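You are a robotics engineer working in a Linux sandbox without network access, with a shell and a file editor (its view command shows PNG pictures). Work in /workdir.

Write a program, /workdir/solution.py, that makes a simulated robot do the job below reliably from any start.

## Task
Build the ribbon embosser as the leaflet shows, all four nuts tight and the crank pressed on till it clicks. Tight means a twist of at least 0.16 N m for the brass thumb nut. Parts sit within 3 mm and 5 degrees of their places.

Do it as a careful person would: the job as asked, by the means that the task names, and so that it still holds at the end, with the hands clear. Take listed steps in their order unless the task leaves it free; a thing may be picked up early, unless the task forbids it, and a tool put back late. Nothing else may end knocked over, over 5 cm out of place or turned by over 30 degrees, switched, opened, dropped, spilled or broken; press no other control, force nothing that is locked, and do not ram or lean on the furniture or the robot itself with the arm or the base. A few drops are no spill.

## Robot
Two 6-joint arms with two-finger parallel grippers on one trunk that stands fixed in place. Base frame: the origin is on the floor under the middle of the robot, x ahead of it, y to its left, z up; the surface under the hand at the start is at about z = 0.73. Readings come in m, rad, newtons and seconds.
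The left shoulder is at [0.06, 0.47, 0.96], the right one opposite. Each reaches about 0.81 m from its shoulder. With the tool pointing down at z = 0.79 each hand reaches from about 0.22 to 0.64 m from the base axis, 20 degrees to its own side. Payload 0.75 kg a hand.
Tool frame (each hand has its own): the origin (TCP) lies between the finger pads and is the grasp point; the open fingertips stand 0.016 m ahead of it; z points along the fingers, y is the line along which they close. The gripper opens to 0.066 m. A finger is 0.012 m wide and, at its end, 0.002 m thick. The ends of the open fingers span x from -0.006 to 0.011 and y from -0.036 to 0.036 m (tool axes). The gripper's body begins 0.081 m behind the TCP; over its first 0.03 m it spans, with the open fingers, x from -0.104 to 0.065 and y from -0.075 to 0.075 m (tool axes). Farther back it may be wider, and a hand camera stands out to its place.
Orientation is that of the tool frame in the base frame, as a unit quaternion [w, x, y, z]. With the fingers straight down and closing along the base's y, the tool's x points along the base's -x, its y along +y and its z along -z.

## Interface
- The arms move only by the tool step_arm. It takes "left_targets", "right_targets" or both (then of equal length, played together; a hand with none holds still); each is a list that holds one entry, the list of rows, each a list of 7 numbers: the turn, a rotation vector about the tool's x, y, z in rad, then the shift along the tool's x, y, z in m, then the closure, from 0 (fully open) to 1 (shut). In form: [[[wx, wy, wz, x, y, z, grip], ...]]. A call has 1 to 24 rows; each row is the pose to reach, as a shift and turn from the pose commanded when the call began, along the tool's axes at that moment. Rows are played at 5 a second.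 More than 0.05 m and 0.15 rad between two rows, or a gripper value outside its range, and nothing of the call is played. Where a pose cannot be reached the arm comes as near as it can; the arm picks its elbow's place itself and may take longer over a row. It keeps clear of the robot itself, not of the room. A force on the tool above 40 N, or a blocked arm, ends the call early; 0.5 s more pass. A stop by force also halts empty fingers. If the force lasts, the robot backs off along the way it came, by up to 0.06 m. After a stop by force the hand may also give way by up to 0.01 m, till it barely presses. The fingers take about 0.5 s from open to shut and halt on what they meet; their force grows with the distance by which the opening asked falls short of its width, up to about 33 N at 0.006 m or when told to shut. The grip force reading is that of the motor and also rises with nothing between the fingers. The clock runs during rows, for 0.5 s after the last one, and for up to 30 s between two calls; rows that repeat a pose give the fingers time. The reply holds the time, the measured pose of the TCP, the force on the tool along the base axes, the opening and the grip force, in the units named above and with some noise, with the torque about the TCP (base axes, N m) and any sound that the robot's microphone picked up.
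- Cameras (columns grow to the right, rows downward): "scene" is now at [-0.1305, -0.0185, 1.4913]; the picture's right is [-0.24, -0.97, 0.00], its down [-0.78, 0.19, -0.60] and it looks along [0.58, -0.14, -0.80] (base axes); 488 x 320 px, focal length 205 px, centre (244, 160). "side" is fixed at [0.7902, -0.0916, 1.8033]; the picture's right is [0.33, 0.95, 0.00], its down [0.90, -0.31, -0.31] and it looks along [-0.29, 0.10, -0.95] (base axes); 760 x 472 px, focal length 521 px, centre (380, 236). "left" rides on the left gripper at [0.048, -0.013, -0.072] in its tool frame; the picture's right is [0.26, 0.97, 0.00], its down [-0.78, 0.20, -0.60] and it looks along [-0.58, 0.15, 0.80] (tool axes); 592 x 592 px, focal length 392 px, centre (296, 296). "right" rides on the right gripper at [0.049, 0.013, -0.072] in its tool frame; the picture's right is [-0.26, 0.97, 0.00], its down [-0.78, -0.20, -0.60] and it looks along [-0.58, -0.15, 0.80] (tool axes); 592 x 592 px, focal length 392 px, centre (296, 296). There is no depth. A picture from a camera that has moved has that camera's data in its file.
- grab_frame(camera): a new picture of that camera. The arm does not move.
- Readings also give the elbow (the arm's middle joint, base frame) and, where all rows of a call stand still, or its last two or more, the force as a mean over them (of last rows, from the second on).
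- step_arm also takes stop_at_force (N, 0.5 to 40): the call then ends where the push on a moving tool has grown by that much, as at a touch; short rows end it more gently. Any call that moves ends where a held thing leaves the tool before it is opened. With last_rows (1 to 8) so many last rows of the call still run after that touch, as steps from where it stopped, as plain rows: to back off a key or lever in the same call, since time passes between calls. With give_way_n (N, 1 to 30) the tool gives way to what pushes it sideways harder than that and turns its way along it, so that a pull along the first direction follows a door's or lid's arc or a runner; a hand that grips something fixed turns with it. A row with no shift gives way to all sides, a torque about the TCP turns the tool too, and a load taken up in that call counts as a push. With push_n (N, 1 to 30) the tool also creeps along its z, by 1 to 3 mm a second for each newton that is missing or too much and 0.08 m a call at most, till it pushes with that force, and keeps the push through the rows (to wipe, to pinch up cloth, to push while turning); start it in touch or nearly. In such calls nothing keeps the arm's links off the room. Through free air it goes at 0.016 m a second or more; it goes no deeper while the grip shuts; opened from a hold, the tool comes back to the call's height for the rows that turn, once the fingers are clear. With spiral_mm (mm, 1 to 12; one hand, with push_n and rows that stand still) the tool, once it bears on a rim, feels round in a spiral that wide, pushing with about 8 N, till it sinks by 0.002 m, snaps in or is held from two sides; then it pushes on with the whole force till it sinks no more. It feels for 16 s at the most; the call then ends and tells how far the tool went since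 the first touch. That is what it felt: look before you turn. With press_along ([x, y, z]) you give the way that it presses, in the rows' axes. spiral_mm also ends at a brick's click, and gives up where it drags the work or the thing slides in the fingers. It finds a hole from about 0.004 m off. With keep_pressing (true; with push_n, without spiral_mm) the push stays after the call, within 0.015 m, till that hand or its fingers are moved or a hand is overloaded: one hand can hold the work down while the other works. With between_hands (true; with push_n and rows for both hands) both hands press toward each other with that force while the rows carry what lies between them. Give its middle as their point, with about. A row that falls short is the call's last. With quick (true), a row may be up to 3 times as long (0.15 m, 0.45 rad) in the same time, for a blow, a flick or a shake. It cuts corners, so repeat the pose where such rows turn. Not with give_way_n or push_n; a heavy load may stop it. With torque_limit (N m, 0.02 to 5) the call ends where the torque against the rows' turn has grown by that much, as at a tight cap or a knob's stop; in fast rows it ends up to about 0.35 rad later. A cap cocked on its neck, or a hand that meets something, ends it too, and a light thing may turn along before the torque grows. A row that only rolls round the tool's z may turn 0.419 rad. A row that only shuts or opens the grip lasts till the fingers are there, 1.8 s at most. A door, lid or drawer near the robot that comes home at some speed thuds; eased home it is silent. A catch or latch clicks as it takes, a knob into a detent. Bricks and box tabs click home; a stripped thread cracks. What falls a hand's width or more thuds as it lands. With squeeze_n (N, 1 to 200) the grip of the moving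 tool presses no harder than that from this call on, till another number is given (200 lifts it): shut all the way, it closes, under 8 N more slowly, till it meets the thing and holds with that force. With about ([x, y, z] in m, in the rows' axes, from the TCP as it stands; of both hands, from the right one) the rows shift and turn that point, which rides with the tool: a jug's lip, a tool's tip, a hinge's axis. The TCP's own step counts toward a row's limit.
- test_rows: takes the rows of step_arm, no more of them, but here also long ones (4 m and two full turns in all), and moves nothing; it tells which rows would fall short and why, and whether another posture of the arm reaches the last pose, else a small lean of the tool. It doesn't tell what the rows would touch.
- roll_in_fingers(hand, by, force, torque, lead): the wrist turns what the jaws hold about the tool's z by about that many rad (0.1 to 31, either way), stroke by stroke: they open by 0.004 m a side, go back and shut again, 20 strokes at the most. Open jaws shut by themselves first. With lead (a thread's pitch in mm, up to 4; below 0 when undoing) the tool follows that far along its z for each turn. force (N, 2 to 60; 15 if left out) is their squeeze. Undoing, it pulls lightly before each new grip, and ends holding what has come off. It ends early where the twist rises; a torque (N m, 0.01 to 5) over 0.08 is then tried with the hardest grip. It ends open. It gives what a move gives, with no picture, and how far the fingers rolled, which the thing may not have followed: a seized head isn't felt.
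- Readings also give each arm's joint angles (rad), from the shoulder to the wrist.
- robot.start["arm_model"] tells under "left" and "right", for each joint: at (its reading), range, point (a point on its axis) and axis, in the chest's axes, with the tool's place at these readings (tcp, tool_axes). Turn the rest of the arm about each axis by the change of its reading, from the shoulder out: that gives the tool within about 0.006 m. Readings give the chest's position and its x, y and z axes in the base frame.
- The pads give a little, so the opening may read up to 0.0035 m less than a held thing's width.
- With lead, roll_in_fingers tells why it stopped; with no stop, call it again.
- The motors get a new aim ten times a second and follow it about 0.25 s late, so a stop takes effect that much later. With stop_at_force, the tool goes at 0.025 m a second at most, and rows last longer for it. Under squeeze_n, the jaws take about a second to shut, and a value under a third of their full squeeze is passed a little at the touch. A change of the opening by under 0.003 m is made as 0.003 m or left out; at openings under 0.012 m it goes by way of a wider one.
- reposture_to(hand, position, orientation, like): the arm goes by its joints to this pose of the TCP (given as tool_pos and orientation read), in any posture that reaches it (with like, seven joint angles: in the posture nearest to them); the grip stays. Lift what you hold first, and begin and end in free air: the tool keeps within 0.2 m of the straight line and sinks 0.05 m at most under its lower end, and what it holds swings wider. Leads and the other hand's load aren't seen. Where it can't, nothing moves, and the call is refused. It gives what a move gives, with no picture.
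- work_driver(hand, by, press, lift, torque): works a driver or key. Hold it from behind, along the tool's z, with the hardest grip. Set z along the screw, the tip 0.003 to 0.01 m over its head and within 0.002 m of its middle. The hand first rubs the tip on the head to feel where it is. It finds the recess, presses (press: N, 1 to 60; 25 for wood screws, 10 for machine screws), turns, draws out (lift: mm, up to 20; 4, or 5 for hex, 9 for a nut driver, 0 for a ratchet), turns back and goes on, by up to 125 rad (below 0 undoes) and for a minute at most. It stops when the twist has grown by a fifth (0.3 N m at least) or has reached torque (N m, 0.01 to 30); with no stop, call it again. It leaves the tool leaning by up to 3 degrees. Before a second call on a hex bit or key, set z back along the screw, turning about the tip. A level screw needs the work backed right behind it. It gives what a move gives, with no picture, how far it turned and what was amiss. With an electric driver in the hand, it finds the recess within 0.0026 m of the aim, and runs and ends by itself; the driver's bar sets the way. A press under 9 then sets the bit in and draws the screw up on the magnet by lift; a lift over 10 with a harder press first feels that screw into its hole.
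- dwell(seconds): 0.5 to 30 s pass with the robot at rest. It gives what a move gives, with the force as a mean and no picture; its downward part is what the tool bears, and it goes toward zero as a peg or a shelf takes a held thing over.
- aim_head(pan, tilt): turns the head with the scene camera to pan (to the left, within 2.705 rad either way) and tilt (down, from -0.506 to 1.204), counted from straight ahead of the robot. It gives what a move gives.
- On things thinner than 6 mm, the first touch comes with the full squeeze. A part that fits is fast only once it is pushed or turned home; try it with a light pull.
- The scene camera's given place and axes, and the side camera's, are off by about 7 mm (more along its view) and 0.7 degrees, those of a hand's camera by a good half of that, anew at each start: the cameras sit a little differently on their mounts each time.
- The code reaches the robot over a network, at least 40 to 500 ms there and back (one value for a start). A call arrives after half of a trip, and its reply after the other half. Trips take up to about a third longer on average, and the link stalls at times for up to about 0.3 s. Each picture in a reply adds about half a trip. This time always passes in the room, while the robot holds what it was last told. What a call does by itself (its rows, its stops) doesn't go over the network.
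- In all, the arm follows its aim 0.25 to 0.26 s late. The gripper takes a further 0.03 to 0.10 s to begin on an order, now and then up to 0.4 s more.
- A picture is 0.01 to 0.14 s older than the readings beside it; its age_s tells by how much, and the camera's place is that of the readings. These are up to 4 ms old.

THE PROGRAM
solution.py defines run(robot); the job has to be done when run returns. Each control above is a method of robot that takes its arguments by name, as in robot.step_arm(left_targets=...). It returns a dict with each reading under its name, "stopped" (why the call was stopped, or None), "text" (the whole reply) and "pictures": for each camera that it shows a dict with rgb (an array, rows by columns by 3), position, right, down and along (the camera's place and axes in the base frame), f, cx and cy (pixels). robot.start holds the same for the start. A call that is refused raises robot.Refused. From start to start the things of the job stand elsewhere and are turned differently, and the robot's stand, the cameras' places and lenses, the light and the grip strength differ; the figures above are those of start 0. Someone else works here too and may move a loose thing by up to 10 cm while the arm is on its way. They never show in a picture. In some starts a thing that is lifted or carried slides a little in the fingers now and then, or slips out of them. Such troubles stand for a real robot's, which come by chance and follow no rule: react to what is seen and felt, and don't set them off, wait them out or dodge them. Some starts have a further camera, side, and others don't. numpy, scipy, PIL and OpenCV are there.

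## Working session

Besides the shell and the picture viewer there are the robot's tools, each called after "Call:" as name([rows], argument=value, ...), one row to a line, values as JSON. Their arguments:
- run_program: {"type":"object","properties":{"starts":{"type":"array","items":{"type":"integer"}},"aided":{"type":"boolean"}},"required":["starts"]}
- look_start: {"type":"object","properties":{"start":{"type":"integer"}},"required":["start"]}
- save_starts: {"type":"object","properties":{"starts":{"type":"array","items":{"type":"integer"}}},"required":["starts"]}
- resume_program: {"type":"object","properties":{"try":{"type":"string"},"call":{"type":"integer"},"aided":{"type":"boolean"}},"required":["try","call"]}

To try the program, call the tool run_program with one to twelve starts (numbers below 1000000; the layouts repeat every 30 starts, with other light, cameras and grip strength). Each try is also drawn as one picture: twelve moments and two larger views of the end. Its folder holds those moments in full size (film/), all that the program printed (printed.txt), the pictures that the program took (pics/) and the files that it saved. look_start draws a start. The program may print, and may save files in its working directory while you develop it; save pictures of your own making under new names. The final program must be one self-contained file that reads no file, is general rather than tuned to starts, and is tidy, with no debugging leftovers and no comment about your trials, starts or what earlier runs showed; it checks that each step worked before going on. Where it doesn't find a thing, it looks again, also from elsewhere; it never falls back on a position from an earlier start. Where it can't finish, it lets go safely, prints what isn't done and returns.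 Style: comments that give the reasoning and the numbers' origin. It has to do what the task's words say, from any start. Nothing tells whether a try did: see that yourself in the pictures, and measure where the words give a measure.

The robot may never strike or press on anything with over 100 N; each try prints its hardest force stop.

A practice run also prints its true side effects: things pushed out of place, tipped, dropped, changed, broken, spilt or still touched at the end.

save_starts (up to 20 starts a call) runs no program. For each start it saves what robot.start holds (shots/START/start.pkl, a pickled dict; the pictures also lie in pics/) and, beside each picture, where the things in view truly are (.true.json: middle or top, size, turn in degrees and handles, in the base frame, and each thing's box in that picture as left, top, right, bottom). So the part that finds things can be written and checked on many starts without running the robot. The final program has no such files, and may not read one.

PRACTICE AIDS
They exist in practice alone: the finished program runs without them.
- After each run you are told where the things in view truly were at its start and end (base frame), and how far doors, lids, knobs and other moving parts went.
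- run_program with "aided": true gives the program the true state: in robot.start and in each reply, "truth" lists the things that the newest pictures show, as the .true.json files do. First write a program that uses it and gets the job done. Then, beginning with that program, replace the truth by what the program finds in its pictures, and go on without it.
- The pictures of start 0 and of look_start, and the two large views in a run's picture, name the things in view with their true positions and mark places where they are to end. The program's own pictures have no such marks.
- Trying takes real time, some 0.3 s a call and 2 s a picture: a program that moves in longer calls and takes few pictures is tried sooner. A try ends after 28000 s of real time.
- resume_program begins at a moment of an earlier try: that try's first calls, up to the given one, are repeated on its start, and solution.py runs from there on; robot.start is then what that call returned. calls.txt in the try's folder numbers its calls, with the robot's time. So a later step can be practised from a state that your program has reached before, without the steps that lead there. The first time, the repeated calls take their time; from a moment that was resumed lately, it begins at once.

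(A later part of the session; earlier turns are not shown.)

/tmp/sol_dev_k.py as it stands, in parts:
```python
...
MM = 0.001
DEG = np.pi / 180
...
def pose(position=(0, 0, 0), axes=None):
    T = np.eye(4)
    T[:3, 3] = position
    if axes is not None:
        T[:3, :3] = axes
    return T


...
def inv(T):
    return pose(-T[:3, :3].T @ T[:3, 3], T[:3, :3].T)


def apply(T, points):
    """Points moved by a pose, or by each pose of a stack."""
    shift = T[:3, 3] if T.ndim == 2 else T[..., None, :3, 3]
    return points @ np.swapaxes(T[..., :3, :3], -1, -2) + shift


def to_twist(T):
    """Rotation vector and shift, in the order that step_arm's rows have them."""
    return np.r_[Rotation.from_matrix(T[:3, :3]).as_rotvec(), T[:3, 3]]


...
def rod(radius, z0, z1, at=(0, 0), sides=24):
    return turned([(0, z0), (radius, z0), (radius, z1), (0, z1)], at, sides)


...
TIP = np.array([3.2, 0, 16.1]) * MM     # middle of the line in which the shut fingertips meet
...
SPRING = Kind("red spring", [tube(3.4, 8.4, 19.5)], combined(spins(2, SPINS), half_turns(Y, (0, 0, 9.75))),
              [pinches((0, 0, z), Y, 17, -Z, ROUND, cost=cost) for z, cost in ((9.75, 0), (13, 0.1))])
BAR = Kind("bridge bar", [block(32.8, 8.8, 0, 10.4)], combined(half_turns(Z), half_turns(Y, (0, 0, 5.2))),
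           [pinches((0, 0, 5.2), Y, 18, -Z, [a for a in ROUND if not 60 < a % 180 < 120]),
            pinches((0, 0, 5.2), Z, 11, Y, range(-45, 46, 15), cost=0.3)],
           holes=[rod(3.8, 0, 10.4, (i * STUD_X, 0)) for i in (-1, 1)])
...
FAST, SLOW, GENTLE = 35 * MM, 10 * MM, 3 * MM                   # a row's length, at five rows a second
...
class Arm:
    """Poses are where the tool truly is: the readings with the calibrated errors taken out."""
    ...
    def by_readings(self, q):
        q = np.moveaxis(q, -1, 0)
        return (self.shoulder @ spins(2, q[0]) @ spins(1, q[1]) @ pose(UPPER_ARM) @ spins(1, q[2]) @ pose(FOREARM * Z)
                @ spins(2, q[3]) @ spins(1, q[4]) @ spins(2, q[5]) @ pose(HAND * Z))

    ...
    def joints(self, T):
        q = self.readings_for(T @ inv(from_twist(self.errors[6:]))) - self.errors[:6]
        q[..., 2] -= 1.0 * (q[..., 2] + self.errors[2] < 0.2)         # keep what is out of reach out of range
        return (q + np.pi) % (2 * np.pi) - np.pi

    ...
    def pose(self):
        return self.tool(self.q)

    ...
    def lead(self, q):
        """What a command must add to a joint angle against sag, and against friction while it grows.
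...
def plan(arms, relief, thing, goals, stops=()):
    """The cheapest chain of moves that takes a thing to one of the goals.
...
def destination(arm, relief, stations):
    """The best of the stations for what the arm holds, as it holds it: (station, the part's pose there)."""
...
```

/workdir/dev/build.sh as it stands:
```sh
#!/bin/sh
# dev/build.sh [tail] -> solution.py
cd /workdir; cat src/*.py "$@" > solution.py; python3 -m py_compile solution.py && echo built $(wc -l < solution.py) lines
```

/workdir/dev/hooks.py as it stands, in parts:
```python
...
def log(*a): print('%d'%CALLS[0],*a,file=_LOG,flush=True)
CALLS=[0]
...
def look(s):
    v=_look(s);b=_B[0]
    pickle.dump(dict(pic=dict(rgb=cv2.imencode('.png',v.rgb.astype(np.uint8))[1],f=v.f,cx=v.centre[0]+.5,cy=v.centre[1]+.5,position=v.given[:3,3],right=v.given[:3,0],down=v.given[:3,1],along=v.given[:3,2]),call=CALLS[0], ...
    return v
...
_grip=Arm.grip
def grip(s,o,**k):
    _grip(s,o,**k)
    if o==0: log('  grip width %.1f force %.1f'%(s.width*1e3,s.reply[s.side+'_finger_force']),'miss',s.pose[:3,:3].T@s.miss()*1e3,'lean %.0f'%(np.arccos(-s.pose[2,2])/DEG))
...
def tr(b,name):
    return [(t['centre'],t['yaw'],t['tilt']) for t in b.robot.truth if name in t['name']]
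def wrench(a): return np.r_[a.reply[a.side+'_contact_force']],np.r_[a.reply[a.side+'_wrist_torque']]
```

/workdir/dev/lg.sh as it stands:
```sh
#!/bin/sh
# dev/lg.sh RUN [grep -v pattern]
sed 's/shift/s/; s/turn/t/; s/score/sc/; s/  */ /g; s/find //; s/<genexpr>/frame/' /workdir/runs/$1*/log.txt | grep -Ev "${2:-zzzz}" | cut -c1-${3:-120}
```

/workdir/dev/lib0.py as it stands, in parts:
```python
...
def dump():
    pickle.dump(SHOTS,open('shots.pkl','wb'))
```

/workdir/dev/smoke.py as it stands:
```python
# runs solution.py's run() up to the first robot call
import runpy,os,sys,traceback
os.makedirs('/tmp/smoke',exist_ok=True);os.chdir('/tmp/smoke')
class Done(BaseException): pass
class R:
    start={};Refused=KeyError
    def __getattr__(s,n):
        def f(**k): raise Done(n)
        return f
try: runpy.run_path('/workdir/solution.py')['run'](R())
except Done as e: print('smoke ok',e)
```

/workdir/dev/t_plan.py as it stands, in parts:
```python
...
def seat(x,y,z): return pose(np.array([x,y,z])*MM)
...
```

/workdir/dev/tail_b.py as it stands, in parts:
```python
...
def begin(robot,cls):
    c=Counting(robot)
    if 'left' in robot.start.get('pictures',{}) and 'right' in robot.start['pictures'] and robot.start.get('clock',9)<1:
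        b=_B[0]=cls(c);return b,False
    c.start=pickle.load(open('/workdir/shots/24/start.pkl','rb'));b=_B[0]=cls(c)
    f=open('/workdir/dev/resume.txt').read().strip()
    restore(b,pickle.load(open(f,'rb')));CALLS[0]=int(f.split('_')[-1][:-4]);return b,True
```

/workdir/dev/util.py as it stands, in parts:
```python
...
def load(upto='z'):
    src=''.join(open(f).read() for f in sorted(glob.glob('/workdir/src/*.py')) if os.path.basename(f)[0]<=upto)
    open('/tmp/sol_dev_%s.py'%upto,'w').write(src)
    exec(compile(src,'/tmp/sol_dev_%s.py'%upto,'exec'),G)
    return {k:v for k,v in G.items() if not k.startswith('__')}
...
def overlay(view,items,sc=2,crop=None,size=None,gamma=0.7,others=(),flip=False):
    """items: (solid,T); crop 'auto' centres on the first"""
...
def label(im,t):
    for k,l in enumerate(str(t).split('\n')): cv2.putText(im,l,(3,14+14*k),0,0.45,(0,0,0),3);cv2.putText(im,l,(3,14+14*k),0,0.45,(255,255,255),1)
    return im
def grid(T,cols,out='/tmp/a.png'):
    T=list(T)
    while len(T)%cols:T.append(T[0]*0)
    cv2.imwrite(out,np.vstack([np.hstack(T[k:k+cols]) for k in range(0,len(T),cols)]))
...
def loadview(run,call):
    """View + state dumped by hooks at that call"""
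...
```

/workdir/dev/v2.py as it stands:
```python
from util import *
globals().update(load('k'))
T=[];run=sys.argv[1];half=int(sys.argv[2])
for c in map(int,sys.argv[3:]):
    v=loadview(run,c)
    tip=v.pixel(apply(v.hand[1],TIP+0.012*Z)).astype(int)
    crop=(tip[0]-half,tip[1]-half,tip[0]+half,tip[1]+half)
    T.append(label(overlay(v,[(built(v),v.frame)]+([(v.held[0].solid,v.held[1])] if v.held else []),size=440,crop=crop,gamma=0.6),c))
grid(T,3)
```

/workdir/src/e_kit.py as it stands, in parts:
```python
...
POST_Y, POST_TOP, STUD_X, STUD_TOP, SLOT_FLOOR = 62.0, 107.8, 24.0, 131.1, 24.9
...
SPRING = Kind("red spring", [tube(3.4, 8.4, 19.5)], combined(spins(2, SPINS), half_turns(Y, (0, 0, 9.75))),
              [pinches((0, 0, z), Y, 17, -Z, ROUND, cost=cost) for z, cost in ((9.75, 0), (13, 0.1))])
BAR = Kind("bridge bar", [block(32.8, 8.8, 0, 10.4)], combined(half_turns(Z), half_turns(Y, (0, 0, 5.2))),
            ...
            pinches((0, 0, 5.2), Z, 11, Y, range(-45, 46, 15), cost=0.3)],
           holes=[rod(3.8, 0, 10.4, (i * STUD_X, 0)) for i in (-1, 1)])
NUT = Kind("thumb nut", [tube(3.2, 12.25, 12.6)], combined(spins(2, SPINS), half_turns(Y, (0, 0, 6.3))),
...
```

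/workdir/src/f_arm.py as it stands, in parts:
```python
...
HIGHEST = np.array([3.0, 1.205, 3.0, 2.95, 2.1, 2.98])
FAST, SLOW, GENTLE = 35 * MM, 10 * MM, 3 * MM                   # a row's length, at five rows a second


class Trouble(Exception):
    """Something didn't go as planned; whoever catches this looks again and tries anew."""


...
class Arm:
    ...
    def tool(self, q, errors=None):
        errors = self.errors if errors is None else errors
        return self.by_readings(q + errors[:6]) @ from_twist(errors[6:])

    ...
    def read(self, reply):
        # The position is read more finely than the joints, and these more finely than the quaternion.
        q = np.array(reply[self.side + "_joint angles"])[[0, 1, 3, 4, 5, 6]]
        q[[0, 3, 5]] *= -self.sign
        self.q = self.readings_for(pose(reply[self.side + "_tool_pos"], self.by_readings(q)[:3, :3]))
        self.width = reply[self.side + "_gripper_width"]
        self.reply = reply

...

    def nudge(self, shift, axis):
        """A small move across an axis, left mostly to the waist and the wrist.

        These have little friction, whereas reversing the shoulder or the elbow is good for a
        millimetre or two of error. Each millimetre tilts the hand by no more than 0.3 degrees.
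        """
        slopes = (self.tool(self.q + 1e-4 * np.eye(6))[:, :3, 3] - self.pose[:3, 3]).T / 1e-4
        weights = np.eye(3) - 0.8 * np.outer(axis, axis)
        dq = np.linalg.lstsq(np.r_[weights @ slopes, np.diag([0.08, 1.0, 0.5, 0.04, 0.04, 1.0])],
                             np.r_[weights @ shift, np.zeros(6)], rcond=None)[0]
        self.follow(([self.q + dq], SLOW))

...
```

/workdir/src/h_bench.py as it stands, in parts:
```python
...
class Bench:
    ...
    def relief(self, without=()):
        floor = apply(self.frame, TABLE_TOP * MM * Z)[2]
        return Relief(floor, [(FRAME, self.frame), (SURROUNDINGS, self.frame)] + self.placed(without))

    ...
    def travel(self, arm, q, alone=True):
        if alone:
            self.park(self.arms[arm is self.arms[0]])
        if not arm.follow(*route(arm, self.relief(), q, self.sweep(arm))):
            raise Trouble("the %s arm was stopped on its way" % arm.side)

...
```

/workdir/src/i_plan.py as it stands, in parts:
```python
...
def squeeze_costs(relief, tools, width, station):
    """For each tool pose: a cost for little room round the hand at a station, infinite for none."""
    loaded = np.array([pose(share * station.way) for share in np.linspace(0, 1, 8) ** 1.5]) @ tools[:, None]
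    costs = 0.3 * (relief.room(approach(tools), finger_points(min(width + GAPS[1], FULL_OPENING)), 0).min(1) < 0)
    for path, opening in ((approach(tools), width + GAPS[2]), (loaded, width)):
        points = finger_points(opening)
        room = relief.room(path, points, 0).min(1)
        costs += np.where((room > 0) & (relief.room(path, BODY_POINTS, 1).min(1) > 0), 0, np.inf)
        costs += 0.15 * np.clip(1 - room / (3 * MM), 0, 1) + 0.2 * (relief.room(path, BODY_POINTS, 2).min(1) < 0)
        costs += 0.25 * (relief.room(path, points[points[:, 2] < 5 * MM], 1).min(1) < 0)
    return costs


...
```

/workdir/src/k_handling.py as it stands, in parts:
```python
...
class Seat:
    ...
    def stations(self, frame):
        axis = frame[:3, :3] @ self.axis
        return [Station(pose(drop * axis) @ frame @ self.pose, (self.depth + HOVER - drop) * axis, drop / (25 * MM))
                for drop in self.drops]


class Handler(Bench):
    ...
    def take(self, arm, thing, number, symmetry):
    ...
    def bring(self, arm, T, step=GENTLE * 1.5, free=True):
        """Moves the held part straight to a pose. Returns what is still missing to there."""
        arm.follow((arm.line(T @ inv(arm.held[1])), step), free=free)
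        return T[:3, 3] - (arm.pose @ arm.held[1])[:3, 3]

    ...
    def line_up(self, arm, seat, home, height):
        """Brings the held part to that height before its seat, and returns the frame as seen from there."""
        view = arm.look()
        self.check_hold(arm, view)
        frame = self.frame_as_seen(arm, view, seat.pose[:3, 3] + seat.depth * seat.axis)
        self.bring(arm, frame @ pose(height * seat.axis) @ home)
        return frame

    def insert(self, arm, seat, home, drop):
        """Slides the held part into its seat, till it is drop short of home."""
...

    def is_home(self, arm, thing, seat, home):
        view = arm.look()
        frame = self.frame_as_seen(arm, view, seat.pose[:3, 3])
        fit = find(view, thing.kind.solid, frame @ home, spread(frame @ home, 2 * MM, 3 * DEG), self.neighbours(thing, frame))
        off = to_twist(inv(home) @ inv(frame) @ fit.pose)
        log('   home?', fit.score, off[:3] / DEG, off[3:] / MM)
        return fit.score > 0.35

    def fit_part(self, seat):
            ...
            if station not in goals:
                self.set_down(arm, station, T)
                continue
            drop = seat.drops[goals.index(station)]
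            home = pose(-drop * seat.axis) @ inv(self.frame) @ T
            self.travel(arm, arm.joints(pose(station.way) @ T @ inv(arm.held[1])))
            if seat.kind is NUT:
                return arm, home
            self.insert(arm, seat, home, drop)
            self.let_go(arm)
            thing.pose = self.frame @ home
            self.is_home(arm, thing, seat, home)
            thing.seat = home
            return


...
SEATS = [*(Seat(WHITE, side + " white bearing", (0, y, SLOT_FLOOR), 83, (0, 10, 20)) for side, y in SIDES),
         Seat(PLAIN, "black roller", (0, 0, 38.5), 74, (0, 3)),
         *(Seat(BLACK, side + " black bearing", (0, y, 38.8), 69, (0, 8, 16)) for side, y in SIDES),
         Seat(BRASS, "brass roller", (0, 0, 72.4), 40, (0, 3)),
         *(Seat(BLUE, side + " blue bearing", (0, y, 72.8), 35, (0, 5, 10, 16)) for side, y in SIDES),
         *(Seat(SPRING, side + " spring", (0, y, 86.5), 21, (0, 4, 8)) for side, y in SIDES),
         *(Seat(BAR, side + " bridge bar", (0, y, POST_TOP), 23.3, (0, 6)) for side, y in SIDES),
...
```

```bash
cd /workdir; dev/lg.sh 018 "refit|is_home" 200; cd dev; python3 v2.py 018 130 $(ls ../runs/018*/view*.pkl | sed 's/.*view0*//; s/.pkl//')
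```

```text
288 [([0.456, -0.005, 0.833], 158.0, 121), ([0.459, -0.112, 0.843], -88.0, 3)]
292 118 [ -0.25 -61.6 117.17] (array([2.6, 1.8, 3.4]), array([-0.31, 0.17, 0.03]))
293 114 [ -0.17 -61.83 114.48] (array([1.1, 1.6, 3.4]), array([-0.24, 0.14, 0.02]))
294 111 [ -0.38 -61.2 114.18] (array([-2.1, -1.3, 6.3]), array([-0.29, 0.23, 0.01]))
295 108 [ -0.04 -60.65 113.56] (array([-1.1, 1.2, 11.9]), array([-0.39, 0.3 , -0.04]))
296 105 [ -0.02 -59.38 112.94] (array([ 0.6, 2.5, 13.7]), array([-0.38, 0.3 , 0. ]))
297 102 [ -0.23 -58.9 110.74] (array([ 2. , 3.9, 16.9]), array([-0.41, 0.35, 0.01]))
298 99 [ 0.1 -58.97 108.93] (array([ 3. , 3.9, 16.4]), array([-0.43, 0.38, 0.02]))
299 96 [ 0.02 -58.74 108.73] (array([-9.9, -7.1, 16.8]), array([-0.02, 0.24, -0.05]))
300 92 [ 0.14 -58.29 108.71] (array([-4. , -2.4, 22.7]), array([-0.37, 0.51, -0.03]))
301 88 [ 0.32 -58.24 108.39] (array([-16.7, -13.6, 21.9]), array([ 0. , 0.15, -0.01]))
303 [([0.456, -0.004, 0.833], 160.0, 124), ([0.459, -0.111, 0.838], -88.0, 6)]
```

View /tmp/a.png

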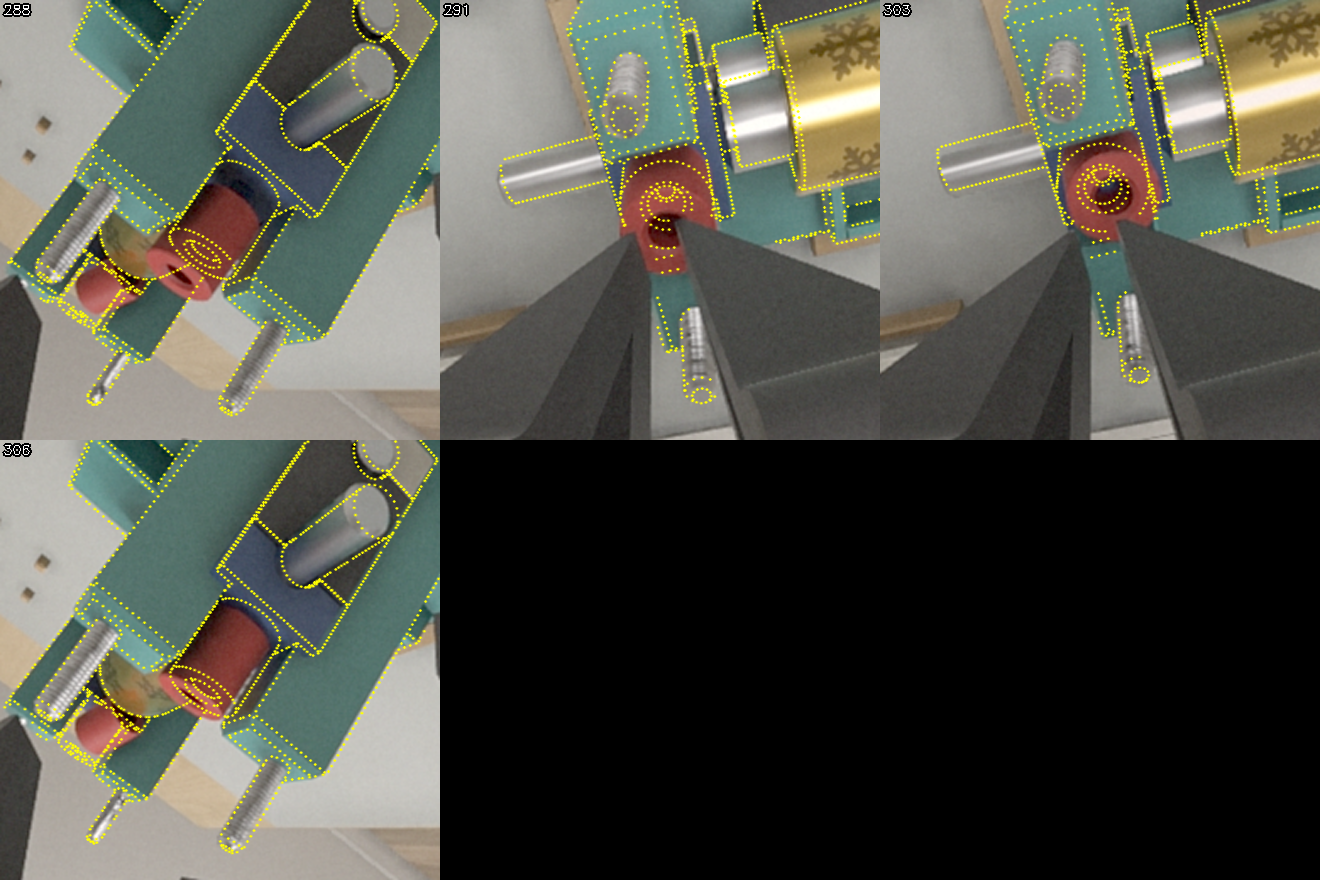

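```bash
cd /workdir; cat >> dev/hooks.py <<'E'
_play=Arm.play;_DUMP=open('plays.pkl','wb')
def play(s,c,**k):
    r=_play(s,c,**k)
    pickle.dump(dict(call=CALLS[0],side=s.side,command=s.command,aim=s.aim,q=s.q,push=s.push,wrench=np.r_[wrench(s)],width=s.width,held=s.held is not None,ok=r),_DUMP);_DUMP.flush()
    return r
Arm.play=play
E
cat > dev/tail_x.py <<'E'
def run(robot):
    b,resumed=begin(robot,Handler);a=b.arms[1];seat=SEATS[9]
    t=[t for t in b.things if t.kind is SPRING and t.seat is None][0]
    goals=seat.stations(b.frame);c,m=plan(b.arms,b.relief([t]),t,goals)
    b.take(a,t,m[1],m[2]);station,T=destination(a,b.relief(),goals)
    drop=seat.drops[goals.index(station)];home=pose(-drop*Z)@inv(b.frame)@T
    b.travel(a,a.joints(pose(station.way)@T@inv(a.held[1])))
    b.line_up(a,seat,home,0.026);f=b.line_up(a,seat,home,0.018)
    for z in (15,12,10,8,6,4,2,0,-2,-4,-6,-8,-4,0,4,8,12,16,20):
        b.bring(a,f@pose(z*MM*Z)@home,GENTLE,free=False)
        P=inv(home)@inv(f)@a.pose@a.held[1]
        log(z,apply(inv(f)@a.pose@a.held[1],SPRING.middle)*1e3,to_twist(P)[:3]/DEG,*wrench(a))
        if z in(6,-8,20): v=a.look();log(tr(b,'spring'))
E
echo /workdir/runs/017_start24/state_s9_264.pkl > dev/resume.txt; dev/build.sh dev/hooks.py dev/tail_b.py dev/tail_x.py; python3 dev/smoke.py
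```

```text
built 1504 lines
smoke ok step_arm
```

Call:
resume_program(try="017_start24", call=264, aided=true)

```text
start 24: the program ran to its end; ended at 626 s after 39 calls; force stops 0; side effects: em spring is still touched; picture: runs/019_start24/film.png
truly, at the start (base frame, m): white lower bearing middle [0.294, 0.126, 0.746], turned -74.0 degrees; black middle bearing middle [0.361, -0.049, 0.756], turned 104.0 degrees; blue upper bearing middle [0.346, 0.025, 0.752], turned -138.0 degrees; red buffer spring middle [0.407, 0.151, 0.749], turned 23.0 degrees; bridge bar middle [0.312, -0.095, 0.744], turned -90.0 degrees; feed table middle [0.547, -0.205, 0.764], turned -90.0 degrees; white lower bearing middle [0.395, 0.269, 0.746], turned -162.0 degrees; black middle bearing middle [0.367, 0.19, 0.756], turned -18.0 degrees; blue upper bearing middle [0.303, 0.17, 0.752], turned -4.0 degrees; red buffer spring middle [0.274, -0.263, 0.749], turned -119.0 degrees; bridge bar middle [0.403, -0.184, 0.744], turned 157.0 degrees; feed table middle [0.591, -0.332, 0.764], turned -122.0 degrees; black plain roller middle [0.451, 0.162, 0.756], turned 0.0 degrees; brass pattern roller middle [0.536, 0.151, 0.756], turned 0.0 degrees; brass thumb nut middle [0.273, -0.189, 0.745], turned -67.0 degrees; brass thumb nut middle [0.361, -0.357, 0.745], turned 115.0 degrees
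truly, at the end (base frame, m): white lower bearing middle [0.458, -0.112, 0.772], turned 90.0 degrees; black middle bearing middle [0.458, -0.112, 0.796], turned 90.0 degrees; blue upper bearing middle [0.458, 0.013, 0.826], turned -90.0 degrees; red buffer spring middle [0.459, -0.006, 0.832], turned -172.0 degrees; bridge bar middle [0.312, -0.095, 0.744], turned -90.0 degrees; feed table middle [0.547, -0.205, 0.764], turned -90.0 degrees; white lower bearing middle [0.457, 0.012, 0.772], turned -90.0 degrees; black middle bearing middle [0.458, 0.012, 0.796], turned 90.0 degrees; blue upper bearing middle [0.458, -0.111, 0.843], turned -90.0 degrees; red buffer spring middle [0.459, -0.111, 0.857], turned -88.0 degrees; bridge bar middle [0.403, -0.184, 0.744], turned 157.0 degrees; feed table middle [0.591, -0.332, 0.764], turned -122.0 degrees; black plain roller middle [0.458, -0.05, 0.778], turned 0.0 degrees; brass pattern roller middle [0.458, -0.061, 0.812], turned 0.0 degrees; brass thumb nut middle [0.273, -0.189, 0.745], turned -67.0 degrees; brass thumb nut middle [0.361, -0.357, 0.745], turned 115.0 degrees
```

```bash
cd /workdir; dev/lg.sh 019 "refit|is_home" 200; cat > dev/stiff.py <<'E'
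from util import *
globals().update(load('f'))
class R: start=pickle.load(open('/workdir/shots/24/start.pkl','rb'))
arms={s:Arm(R,s) for s in('left','right')}
def plays(run):
    f=open(glob.glob('/workdir/runs/%s*/plays.pkl'%run)[0],'rb');out=[]
    while True:
        try: out.append(pickle.load(f))
        except EOFError: return out
def jac(a,q):
    T=a.by_readings(q);J=[]
    for k in range(6):
        D=a.by_readings(q+1e-5*np.eye(6)[k]);J.append(np.r_[(D[:3,3]-T[:3,3]),Rotation.from_matrix(D[:3,:3]@T[:3,:3].T).as_rotvec()]/1e-5)
    return np.array(J)
if __name__=='__main__':
    P=[p for r in sys.argv[1:] for p in plays(r)]
    tau=np.array([jac(arms[p['side']],p['q'])@p['wrench'] for p in P]);e=np.array([p['command']-p['q']-arms[p['side']].lead(p['q'])[0] for p in P])
    from plot import panel
    for k in range(6):
        A=np.c_[e[:,k],np.ones(len(e))];c=np.linalg.lstsq(A,-tau[:,k],rcond=None)[0]
        print(k,'k %.1f off %.2f'%tuple(c),'res %.3f'%np.std(A@c+tau[:,k]),'range mrad',(e[:,k].min()*1e3).round(),(e[:,k].max()*1e3).round(),'corr %.2f'%np.corrcoef(e[:,k],-tau[:,k])[0,1])
E
cd dev; python3 stiff.py 019
```

```text
274 grip width 15.9 force 31.0 miss [ 0.48 -0.69 -0.26] lean 0
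276 check_hold sc 0.74 n 99 s [-0.82 0.79 -0.39] t [-0.69 -1.21 -0. ]
278 check_hold sc 0.69 n 99 s [ 0.14 -0.08 0.21] t [-0.13 -0.05 -0.11]
278 frame_as_seen sc 0.43 n 1034 s [ 0.46 -0.02 0.5 ] t [ 0.17 -0.07 0.08]
280 check_hold sc 0.71 n 99 s [0. 0.01 0.06] t [0.04 0.1 0.01]
280 frame_as_seen sc 0.43 n 999 s [ 0.39 -0. 0.21] t [0.21 0.05 0.07]
282 15 [ -0.47 -61.77 110.53] [0.09 0.05 0.16] [1.6 1.7 3.4] [-0.23 0.19 0.01]
283 12 [ -0.81 -62.02 108.43] [-0.04 -0.07 0.15] [-3.3 -2.7 3.1] [-0.18 0.2 -0.03]
284 10 [ 0.23 -61.09 106.13] [0.09 0.04 0.15] [3.6 2. 6.5] [-0.21 0.25 -0.02]
285 8 [ 0.46 -61.08 105.83] [ 0.18 0.11 -0.25] [1.8 1.7 9.1] [-0.27 0.25 0.04]
286 6 [ 0.15 -61.05 102.93] [ 0.19 0.27 -0.29] [4.7 2.9 7.6] [-0.24 0.24 0.02]
287 [([0.459, -0.007, 0.832], -171.0, 112), ([0.459, -0.112, 0.844], -89.0, 2)]
288 4 [ 0.23 -61.37 101.64] [ 0.15 0.23 -0.3 ] [6.9 6.5 8.7] [-0.29 0.21 0.05]
289 2 [ 0.25 -61.35 101.14] [ 0.24 0.31 -0.3 ] [-0.2 0.5 8.5] [-0.22 0.1 0.01]
290 0 [ 0.08 -61.13 101.14] [ 0.32 0.38 -0.3 ] [ 1.9 2.4 12.6] [-0.33 0.24 0.01]
291 -2 [ 0.08 -60.93 100.84] [ 0.32 0.38 -0.19] [ 1.4 1.8 12.6] [-0.34 0.2 0.02]
292 -4 [ 0.31 -60.49 100.14] [ 0.45 0.5 -0.2 ] [-2.3 0.2 13.8] [-0.36 0.2 0.02]
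293 -6 [ 0.46 -60.23 99.84] [0.62 0.65 0.2 ] [-7.6 -6.3 13.6] [-0.13 -0.05 -0.03]
294 -8 [ 0.47 -60.12 99.74] [0.67 0.69 0.25] [-3.7 -3.9 16. ] [-0.35 0.21 0. ]
295 [([0.459, -0.006, 0.832], -171.0, 113), ([0.459, -0.111, 0.841], -88.0, 2)]
296 -4 [ 0.53 -59.92 99.74] [0.51 0.7 0.05] [-12.6 -10.5 9.1] [-0.23 0.07 0.04]
297 0 [ 0.41 -59.73 99.83] [0.46 0.66 0.05] [-5.2 -2.4 5.2] [-0.09 0.05 0.05]
298 4 [ 0.29 -59.85 100.03] [0.38 0.58 0.06] [-10.4 -9. -1.3] [ 0.2 -0.23 0.04]
299 8 [ 0.32 -59.91 105.12] [0.07 0.32 0.08] [-7.8 -7.1 -2.2] [ 0.2 -0.16 0.01]
300 12 [ 0.56 -59.75 108.22] [0.2 0.44 0.09] [13.7 12.8 -6. ] [ 0.1 0.04 -0.02]
301 16 [ 0.42 -60.13 112.52] [0.36 0.43 0.13] [ 4.5 4.9 -6.3] [ 0.22 -0.16 -0.03]
302 20 [ 0.44 -60.19 116.01] [0.4 0.47 0.14] [ 2.4 1.5 -6.2] [ 0.26 -0.14 -0.09]
303 [([0.459, -0.006, 0.832], -172.0, 113), ([0.459, -0.111, 0.857], -88.0, 2)]
0 k 51.6 off -0.01 res 0.331 range mrad -3.0 3.0 corr 0.26
1 k 187.3 off 0.02 res 1.605 range mrad -19.0 34.0 corr 0.84
2 k 182.0 off 0.86 res 1.618 range mrad -16.0 12.0 corr 0.66
3 k 10.3 off -0.05 res 0.107 range mrad -5.0 5.0 corr 0.23
4 k 34.1 off -0.05 res 1.355 range mrad -12.0 14.0 corr 0.17
5 k 0.3 off -0.02 res 0.044 range mrad -11.0 6.0 corr 0.03
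```

```bash
cd /workdir; python3 - <<'E'
p='/workdir/src/f_arm.py';s=open(p).read()
s=s.replace("""

class Trouble""","""STIFFNESS = np.array([45, 250, 210, 10.4, 36, 10.4])            # N m / rad, from torque readings against lag


class Trouble""",1).replace("five rows a secondSTIFF","five rows a second\nSTIFF")
a=s.index("    def nudge(");b=s.index("    def grip(")
s=s[:a]+'''    def slopes(self, q):
        """How fast the fingertips shift and turn with each joint: six rows of six."""
        T, moved = self.tool(q), self.tool(q + 1e-5 * np.eye(6))
        turns = Rotation.from_matrix(moved[:, :3, :3] @ T[:3, :3].T).as_rotvec()
        return np.c_[apply(moved, TIP[None])[:, 0] - apply(T, TIP), turns] / 1e-5

    def leaning(self, T, force, torque=(0, 0, 0), rows=4):
        """Commands under which the fingertips, held back at a pose, come to exert a force and a torque.

        Merely aiming beyond the pose would also push sideways, since the joints yield unequally.
        """
        self.aim = self.joints(T)
        bend = self.slopes(self.aim) @ np.r_[force, torque] / STIFFNESS
        sag, friction = self.lead(self.aim)
        self.push = np.clip(bend / friction, -1, 1)
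        return list(np.linspace(self.command, self.aim + sag + self.push * friction + bend, rows + 1)[1:])

    def press(self, T, force, torque=(0, 0, 0)):
        return self.play(self.leaning(T, force, torque))

'''+s[b:]
open(p,'w').write(s)
p='/workdir/src/i_plan.py';s=open(p).read()
s=s.replace("(loaded, width)):","(loaded, width + 3 * MM)):")
s=s.replace('''    """For each tool pose: a cost for little room round the hand at a station, infinite for none."""
''','''    """For each tool pose: a cost for little room round the hand at a station, infinite for none.

    The fingers' inner faces need no margin, for the part between them guides them.
    """
''')
open(p,'w').write(s)
p='/workdir/src/e_kit.py';s=open(p).read()
s=s.replace("for z, cost in ((9.75, 0), (13, 0.1))","for z, cost in ((13, 0), (15.5, 0.15))")
s=s.replace("holes=[rod(3.8, 0, 10.4, (i * STUD_X, 0)) for i in (-1, 1)]","holes=[rod(3.8, 0, 10.4, (i * STUD_X, 0)) for i in (-1, 1)]")
open(p,'w').write(s)
p='/workdir/src/k_handling.py';s=open(p).read()
s=s.replace('''    def is_home(''','''    def push_home(self, arm, seat, home):
        """Pushes the held part onto a tight peg, harder step by step, till it is home."""
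        self.line_up(arm, seat, home, seat.depth + 6 * MM)
        frame = self.line_up(arm, seat, home, seat.depth)
        axis, goal = frame[:3, :3] @ seat.axis, frame @ home @ inv(arm.held[1])
        self.bring(arm, frame @ pose(9 * MM * seat.axis) @ home, GENTLE, free=False)
        for force in (4, 8, 12, 16, 20, 24, 27, 27):
            height = (arm.pose[:3, 3] - goal[:3, 3]) @ axis
            arm.press(pose(height * axis) @ goal, -force * axis)
            log('   push', force, (arm.pose[:3, 3] - goal[:3, 3]) * 1e3, *wrench(arm))
        arm.press(arm.pose, 0 * axis)
        return frame

    def is_home(''')
s=s.replace("            self.insert(arm, seat, home, drop)\n","            self.push_home(arm, seat, home) if seat.kind is SPRING else self.insert(arm, seat, home, drop)\n")
s=s.replace('(0, y, 86.5), 21, (0, 4, 8))','(0, y, 86.5), 21)')
open(p,'w').write(s)
E
grep -n "STIFFNESS =" -B2 -A3 src/f_arm.py; echo /workdir/runs/014_start24/state_s8_243.pkl > dev/resume.txt; dev/build.sh dev/hooks.py dev/tail_b.py dev/tail_c.py; python3 dev/smoke.py
```

```text
9-HIGHEST = np.array([3.0, 1.205, 3.0, 2.95, 2.1, 2.98])
10-FAST, SLOW, GENTLE = 35 * MM, 10 * MM, 3 * MM                   # a row's length, at five rows a second
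11:STIFFNESS = np.array([45, 250, 210, 10.4, 36, 10.4])            # N m / rad, from torque readings against lag
12-
13-
14-class Trouble(Exception):
built 1529 lines
smoke ok step_arm
```

Call:
resume_program(try="014_start24", call=243, aided=true)

```text
start 24: the program ran to its end; ended at 716 s after 98 calls; force stops 0; side effects: em bridge is still touched; picture: runs/020_start24/film.png
truly, at the start (base frame, m): white lower bearing middle [0.294, 0.126, 0.746], turned -74.0 degrees; black middle bearing middle [0.361, -0.049, 0.756], turned 104.0 degrees; blue upper bearing middle [0.346, 0.025, 0.752], turned -138.0 degrees; red buffer spring middle [0.407, 0.151, 0.749], turned 23.0 degrees; bridge bar middle [0.312, -0.095, 0.744], turned -90.0 degrees; feed table middle [0.547, -0.205, 0.764], turned -90.0 degrees; white lower bearing middle [0.395, 0.269, 0.746], turned -162.0 degrees; black middle bearing middle [0.367, 0.19, 0.756], turned -18.0 degrees; blue upper bearing middle [0.303, 0.17, 0.752], turned -4.0 degrees; red buffer spring middle [0.274, -0.263, 0.749], turned -119.0 degrees; bridge bar middle [0.403, -0.184, 0.744], turned 157.0 degrees; feed table middle [0.591, -0.332, 0.764], turned -122.0 degrees; black plain roller middle [0.451, 0.162, 0.756], turned 0.0 degrees; brass pattern roller middle [0.536, 0.151, 0.756], turned 0.0 degrees; brass thumb nut middle [0.273, -0.189, 0.745], turned -67.0 degrees; brass thumb nut middle [0.361, -0.357, 0.745], turned 115.0 degrees
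truly, at the end (base frame, m): black middle bearing middle [0.457, -0.113, 0.796], turned 90.0 degrees; blue upper bearing middle [0.457, 0.012, 0.826], turned -90.0 degrees; red buffer spring middle [0.456, 0.012, 0.837], turned 180.0 degrees; bridge bar middle [0.312, -0.095, 0.744], turned -90.0 degrees; feed table middle [0.547, -0.205, 0.764], turned -90.0 degrees; white lower bearing middle [0.456, 0.012, 0.772], turned -90.0 degrees; black middle bearing middle [0.457, 0.012, 0.796], turned 90.0 degrees; blue upper bearing middle [0.457, -0.113, 0.826], turned -90.0 degrees; red buffer spring middle [0.457, -0.113, 0.837], turned -88.0 degrees; bridge bar middle [0.456, 0.008, 0.891], turned 90.0 degrees; feed table middle [0.591, -0.332, 0.764], turned -122.0 degrees; black plain roller middle [0.457, -0.05, 0.778], turned 0.0 degrees; brass pattern roller middle [0.457, -0.062, 0.812], turned 0.0 degrees; brass thumb nut middle [0.273, -0.189, 0.745], turned -67.0 degrees; brass thumb nut middle [0.361, -0.357, 0.745], turned 115.0 degrees; brass thumb nut middle [0.254, -0.031, 0.745], turned -103.0 degrees
TROUBLE the left bridge bar doesn't go in
```

```bash
cd /workdir; dev/lg.sh 020 "refit|is_home|check_hold"; cd dev; python3 stiff.py 020
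```

```text
243 SAVED s8 243
243 PLAN left spring 0.6 left 3 goal
253 grip width 15.9 force 31.2 miss [0.58 0.64 0.47] lean 20
258 frame_as_seen sc 0.40 n 866 s [ 0.26 -0.29 -0.48] t [-0.09 -0.35 -0.1 ]
260 frame_as_seen sc 0.37 n 874 s [ 0.05 -0.06 -0.17] t [-0.07 -0.49 -0.12]
263 push 4 [-1.7 1.41 6.89] [ 3.1 -2.1 6.3] [ 0.04 -0.22 -0.03]
264 push 8 [-1.39 1.53 5.39] [ 2.4 -0.8 13.1] [ 0.06 -0.22 -0.06]
265 push 12 [-2.05 1.96 2.68] [ 0.1 3.8 16.7] [ 0.11 -0.37 -0.03]
266 push 16 [-1.83 2.08 1.07] [-2. 6.1 21.7] [-0.07 -0.54 -0.15]
267 push 20 [-1.51 2.41 -1.44] [ 7. -3.4 25. ] [ 0.23 -0.37 -0.02]
268 push 24 [-1.59 2.75 -5.65] [11.9 -9.6 27. ] [ 0.39 -0.24 0.06]
269 push 27 [-1.57 2.97 -8.86] [12.1 -9.5 33. ] [ 0.48 -0.3 0.07]
270 push 27 [-1.57 2.97 -9.16] [11.6 -8.4 36.1] [ 0.49 -0.24 0.07]
274 frame_as_seen sc 0.45 n 1306 s [-0.25 -0.09 0.12] t [-0.05 -0.27 0.1 ]
274 home? 0.7195183258948288 [-0.56 -0.68 -0.12] [ 0.84 -0.14 1.04]
274 SAVED s9 274
274 PLAN right spring 0.15 right 36 goal
284 grip width 15.9 force 31.1 miss [ 0.67 -0.94 -0.76] lean 0
288 frame_as_seen sc 0.45 n 1076 s [0.08 0.1 0.17] t [ 0.15 -0.01 0.13]
290 frame_as_seen sc 0.45 n 1028 s [ 0.2 -0.07 0.63] t [ 0.17 -0.1 0.19]
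293 push 4 [-1.67 -0.01 6.83] [-7.6 -6.1 3.2] [ 0.18 -0.31 0.03]
294 push 8 [-1.77 -0.4 3.04] [-5.9 -6.1 10.1] [ 0.26 -0.33 0.01]
295 push 12 [-1.69 -0.51 0.44] [ 0.4 0.1 15.7] [ 0.26 -0.28 -0.02]
296 push 16 [-1.8 -0.32 -1.26] [-7.9 -5.8 20.5] [ 0.22 -0.28 -0.02]
297 push 20 [-2.6 -0.21 -4.55] [ 2.5 3.1 24.1] [-0.11 0.12 0.01]
298 push 24 [-2.12 -0.32 -6.84] [ 5.5 6.5 30.9] [-0.13 0.24 -0.03]
299 push 27 [ -2.33 -0.42 -13.73] [ 3.2 3.7 27.3] [-0.26 0.06 -0.01]
300 push 27 [ -2.34 -0.22 -15.32] [ 1.8 2. 34.6] [-0.12 0.15 -0.12]
304 frame_as_seen sc 0.45 n 1256 s [-0.05 -0.09 0.26] t [ 0.16 -0.12 0.09]
304 home? 0.8180986857497496 [ 1.13 -0.65 -0.01] [ 1.32 -0.15 0.69]
304 SAVED s10 304
304 PLAN left bridge bar 0.59 right 3 goal
312 grip width 17.0 force 31.0 miss [-0.48 0.07 -0.86] lean 20
318 frame_as_seen sc 0.40 n 653 s [-0.43 -1.09 0.11] t [ 0.88 -0.23 -0.03]
320 frame_as_seen sc 0.39 n 490 s [-0.37 -1.83 0.73] t [ 1.13 -0.22 -0.08]
322 insert 14.3 miss [-1.25 -0.36 -7.87]
324 frame_as_seen sc 0.42 n 516 s [0.04 1.14 1.46] t [-0.09 0.15 0.02]
326 frame_as_seen sc 0.44 n 475 s [-0.32 0.68 1.26] t [ 0.04 -0.12 -0.14]
328 insert 14.3 miss [ 0.16 -2.43 -7.3 ]
330 frame_as_seen sc 0.45 n 475 s [-0.11 -0.48 0.36] t [ 0.58 -0.25 -0.2 ]
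332 frame_as_seen sc 0.43 n 451 s [-0.49 -1.56 1.3 ] t [ 1.05 -0.15 0.22]
334 insert 14.3 miss [-1.14 -1.25 -6.97]
336 frame_as_seen sc 0.45 n 432 s [-0.37 -1.19 1.44] t [ 0.95 -0.15 0.09]
338 frame_as_seen sc 0.42 n 454 s [-1.48 -2.21 0.46] t [ 1.17 -0.34 0.59]
340 insert 14.3 miss [-0.28 -1.65 -6.57]
341 TROUBLE the left bridge bar doesn't go in
0 k 63.5 off -0.12 res 0.832 range mrad -30.0 4.0 corr 0.47
1 k 206.2 off 0.45 res 2.362 range mrad -23.0 88.0 corr 0.93
2 k 265.4 off 1.02 res 2.060 range mrad -22.0 48.0 corr 0.88
3 k 53.7 off -0.04 res 0.249 range mrad -41.0 11.0 corr 0.93
4 k 52.1 off 0.46 res 2.009 range mrad -13.0 30.0 corr 0.19
5 k -0.8 off -0.02 res 0.045 range mrad -14.0 15.0 corr -0.09
```

```bash
cd /workdir; dev/lg.sh 020 "refit|is_home" | grep -A14 "^312 grip"; cd dev; python3 v2.py 020 290 314 318 320;  python3 - <<'E'
from util import *
globals().update(load('k'))
for c in (314,318,320,324,326):
    v=loadview('020',c);t=min([t for t in v.d['truth'] if 'bar' in t['name']],key=lambda t:np.linalg.norm(t['centre']-v.held[1][:3,3]))
    print(c,t['centre'],t['yaw'],t['tilt'],apply(v.held[1],BAR.middle)*1e3,to_twist(v.held[1])[:3]/DEG,v.frame[:3,3]*1e3)
E
```

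```text
312 grip width 17.0 force 31.0 miss [-0.48 0.07 -0.86] lean 20
314 check_hold sc 0.68 n 176 s [-0.62 -0.73 -0.07] t [-0.39 -0.64 -0.04]
318 check_hold sc 0.71 n 220 s [-0.19 0.09 0.2 ] t [1.74 4.88 0.75]
318 frame_as_seen sc 0.40 n 653 s [-0.43 -1.09 0.11] t [ 0.88 -0.23 -0.03]
320 check_hold sc 0.73 n 176 s [-0.1 -0.23 0.1 ] t [-2.07 -1.32 -0.42]
320 frame_as_seen sc 0.39 n 490 s [-0.37 -1.83 0.73] t [ 1.13 -0.22 -0.08]
322 insert 14.3 miss [-1.25 -0.36 -7.87]
324 check_hold sc 0.79 n 207 s [-0.58 0.23 0.31] t [2.5 5.28 1.57]
324 frame_as_seen sc 0.42 n 516 s [0.04 1.14 1.46] t [-0.09 0.15 0.02]
326 check_hold sc 0.75 n 216 s [ 0.03 0.2 -0.16] t [ 0.36 -1.09 -0.4 ]
326 frame_as_seen sc 0.44 n 475 s [-0.32 0.68 1.26] t [ 0.04 -0.12 -0.14]
328 insert 14.3 miss [ 0.16 -2.43 -7.3 ]
330 check_hold sc 0.74 n 211 s [-0.72 -0.19 0.48] t [-0.32 4.27 -0.19]
330 frame_as_seen sc 0.45 n 475 s [-0.11 -0.48 0.36] t [ 0.58 -0.25 -0.2 ]
332 check_hold sc 0.70 n 215 s [ 0.17 0.23 -0.55] t [ 0.36 -0.85 -0.27]
314 [0.404, -0.182, 0.759] 158.0 0 [ 403.7  -183.41  758.53] [   0.01    0.83 -112.91] [457.33 -52.52 740.22]
318 [0.457, 0.008, 0.886] 90.0 1 [457.69   6.12 886.06] [  0.08   1.04 179.46] [457.33 -52.52 740.22]
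320 [0.457, 0.009, 0.884] 89.0 5 [458.17   6.81 883.79] [ -0.54  -1.03 179.55] [457.33 -52.52 740.22]
324 [0.458, 0.01, 0.892] 91.0 3 [459.25   7.91 891.72] [ -0.7   -2.12 179.5 ] [457.33 -52.52 740.22]
326 [0.458, 0.013, 0.887] 90.0 5 [459.01  10.62 886.95] [ -0.08  -0.37 179.78] [457.33 -52.52 740.22]
```

View /tmp/a.png

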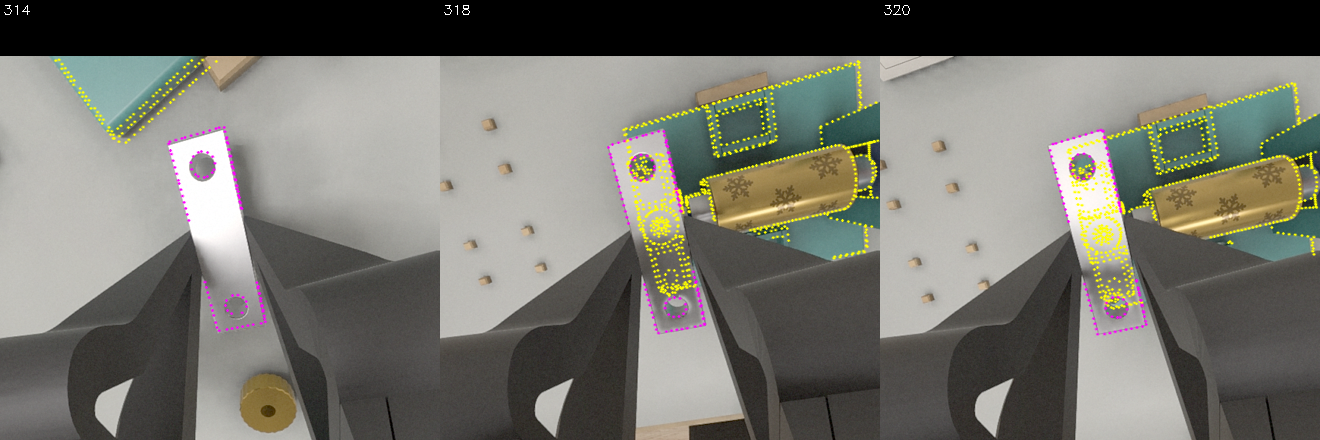

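```bash
cd /workdir/dev; cat > v3.py <<'E'
from util import *
globals().update(load('k'))
T=[]
for r,c in (('020',318),('020',320),('017',320)):
    v=loadview(r,c);k,P=v.held
    T.append(label(overlay(v,[(k.solid,P)],crop='auto',size=520,gamma=0.8),c))
grid(T,3)
E
python3 v3.py
```

```text
(no output)
```

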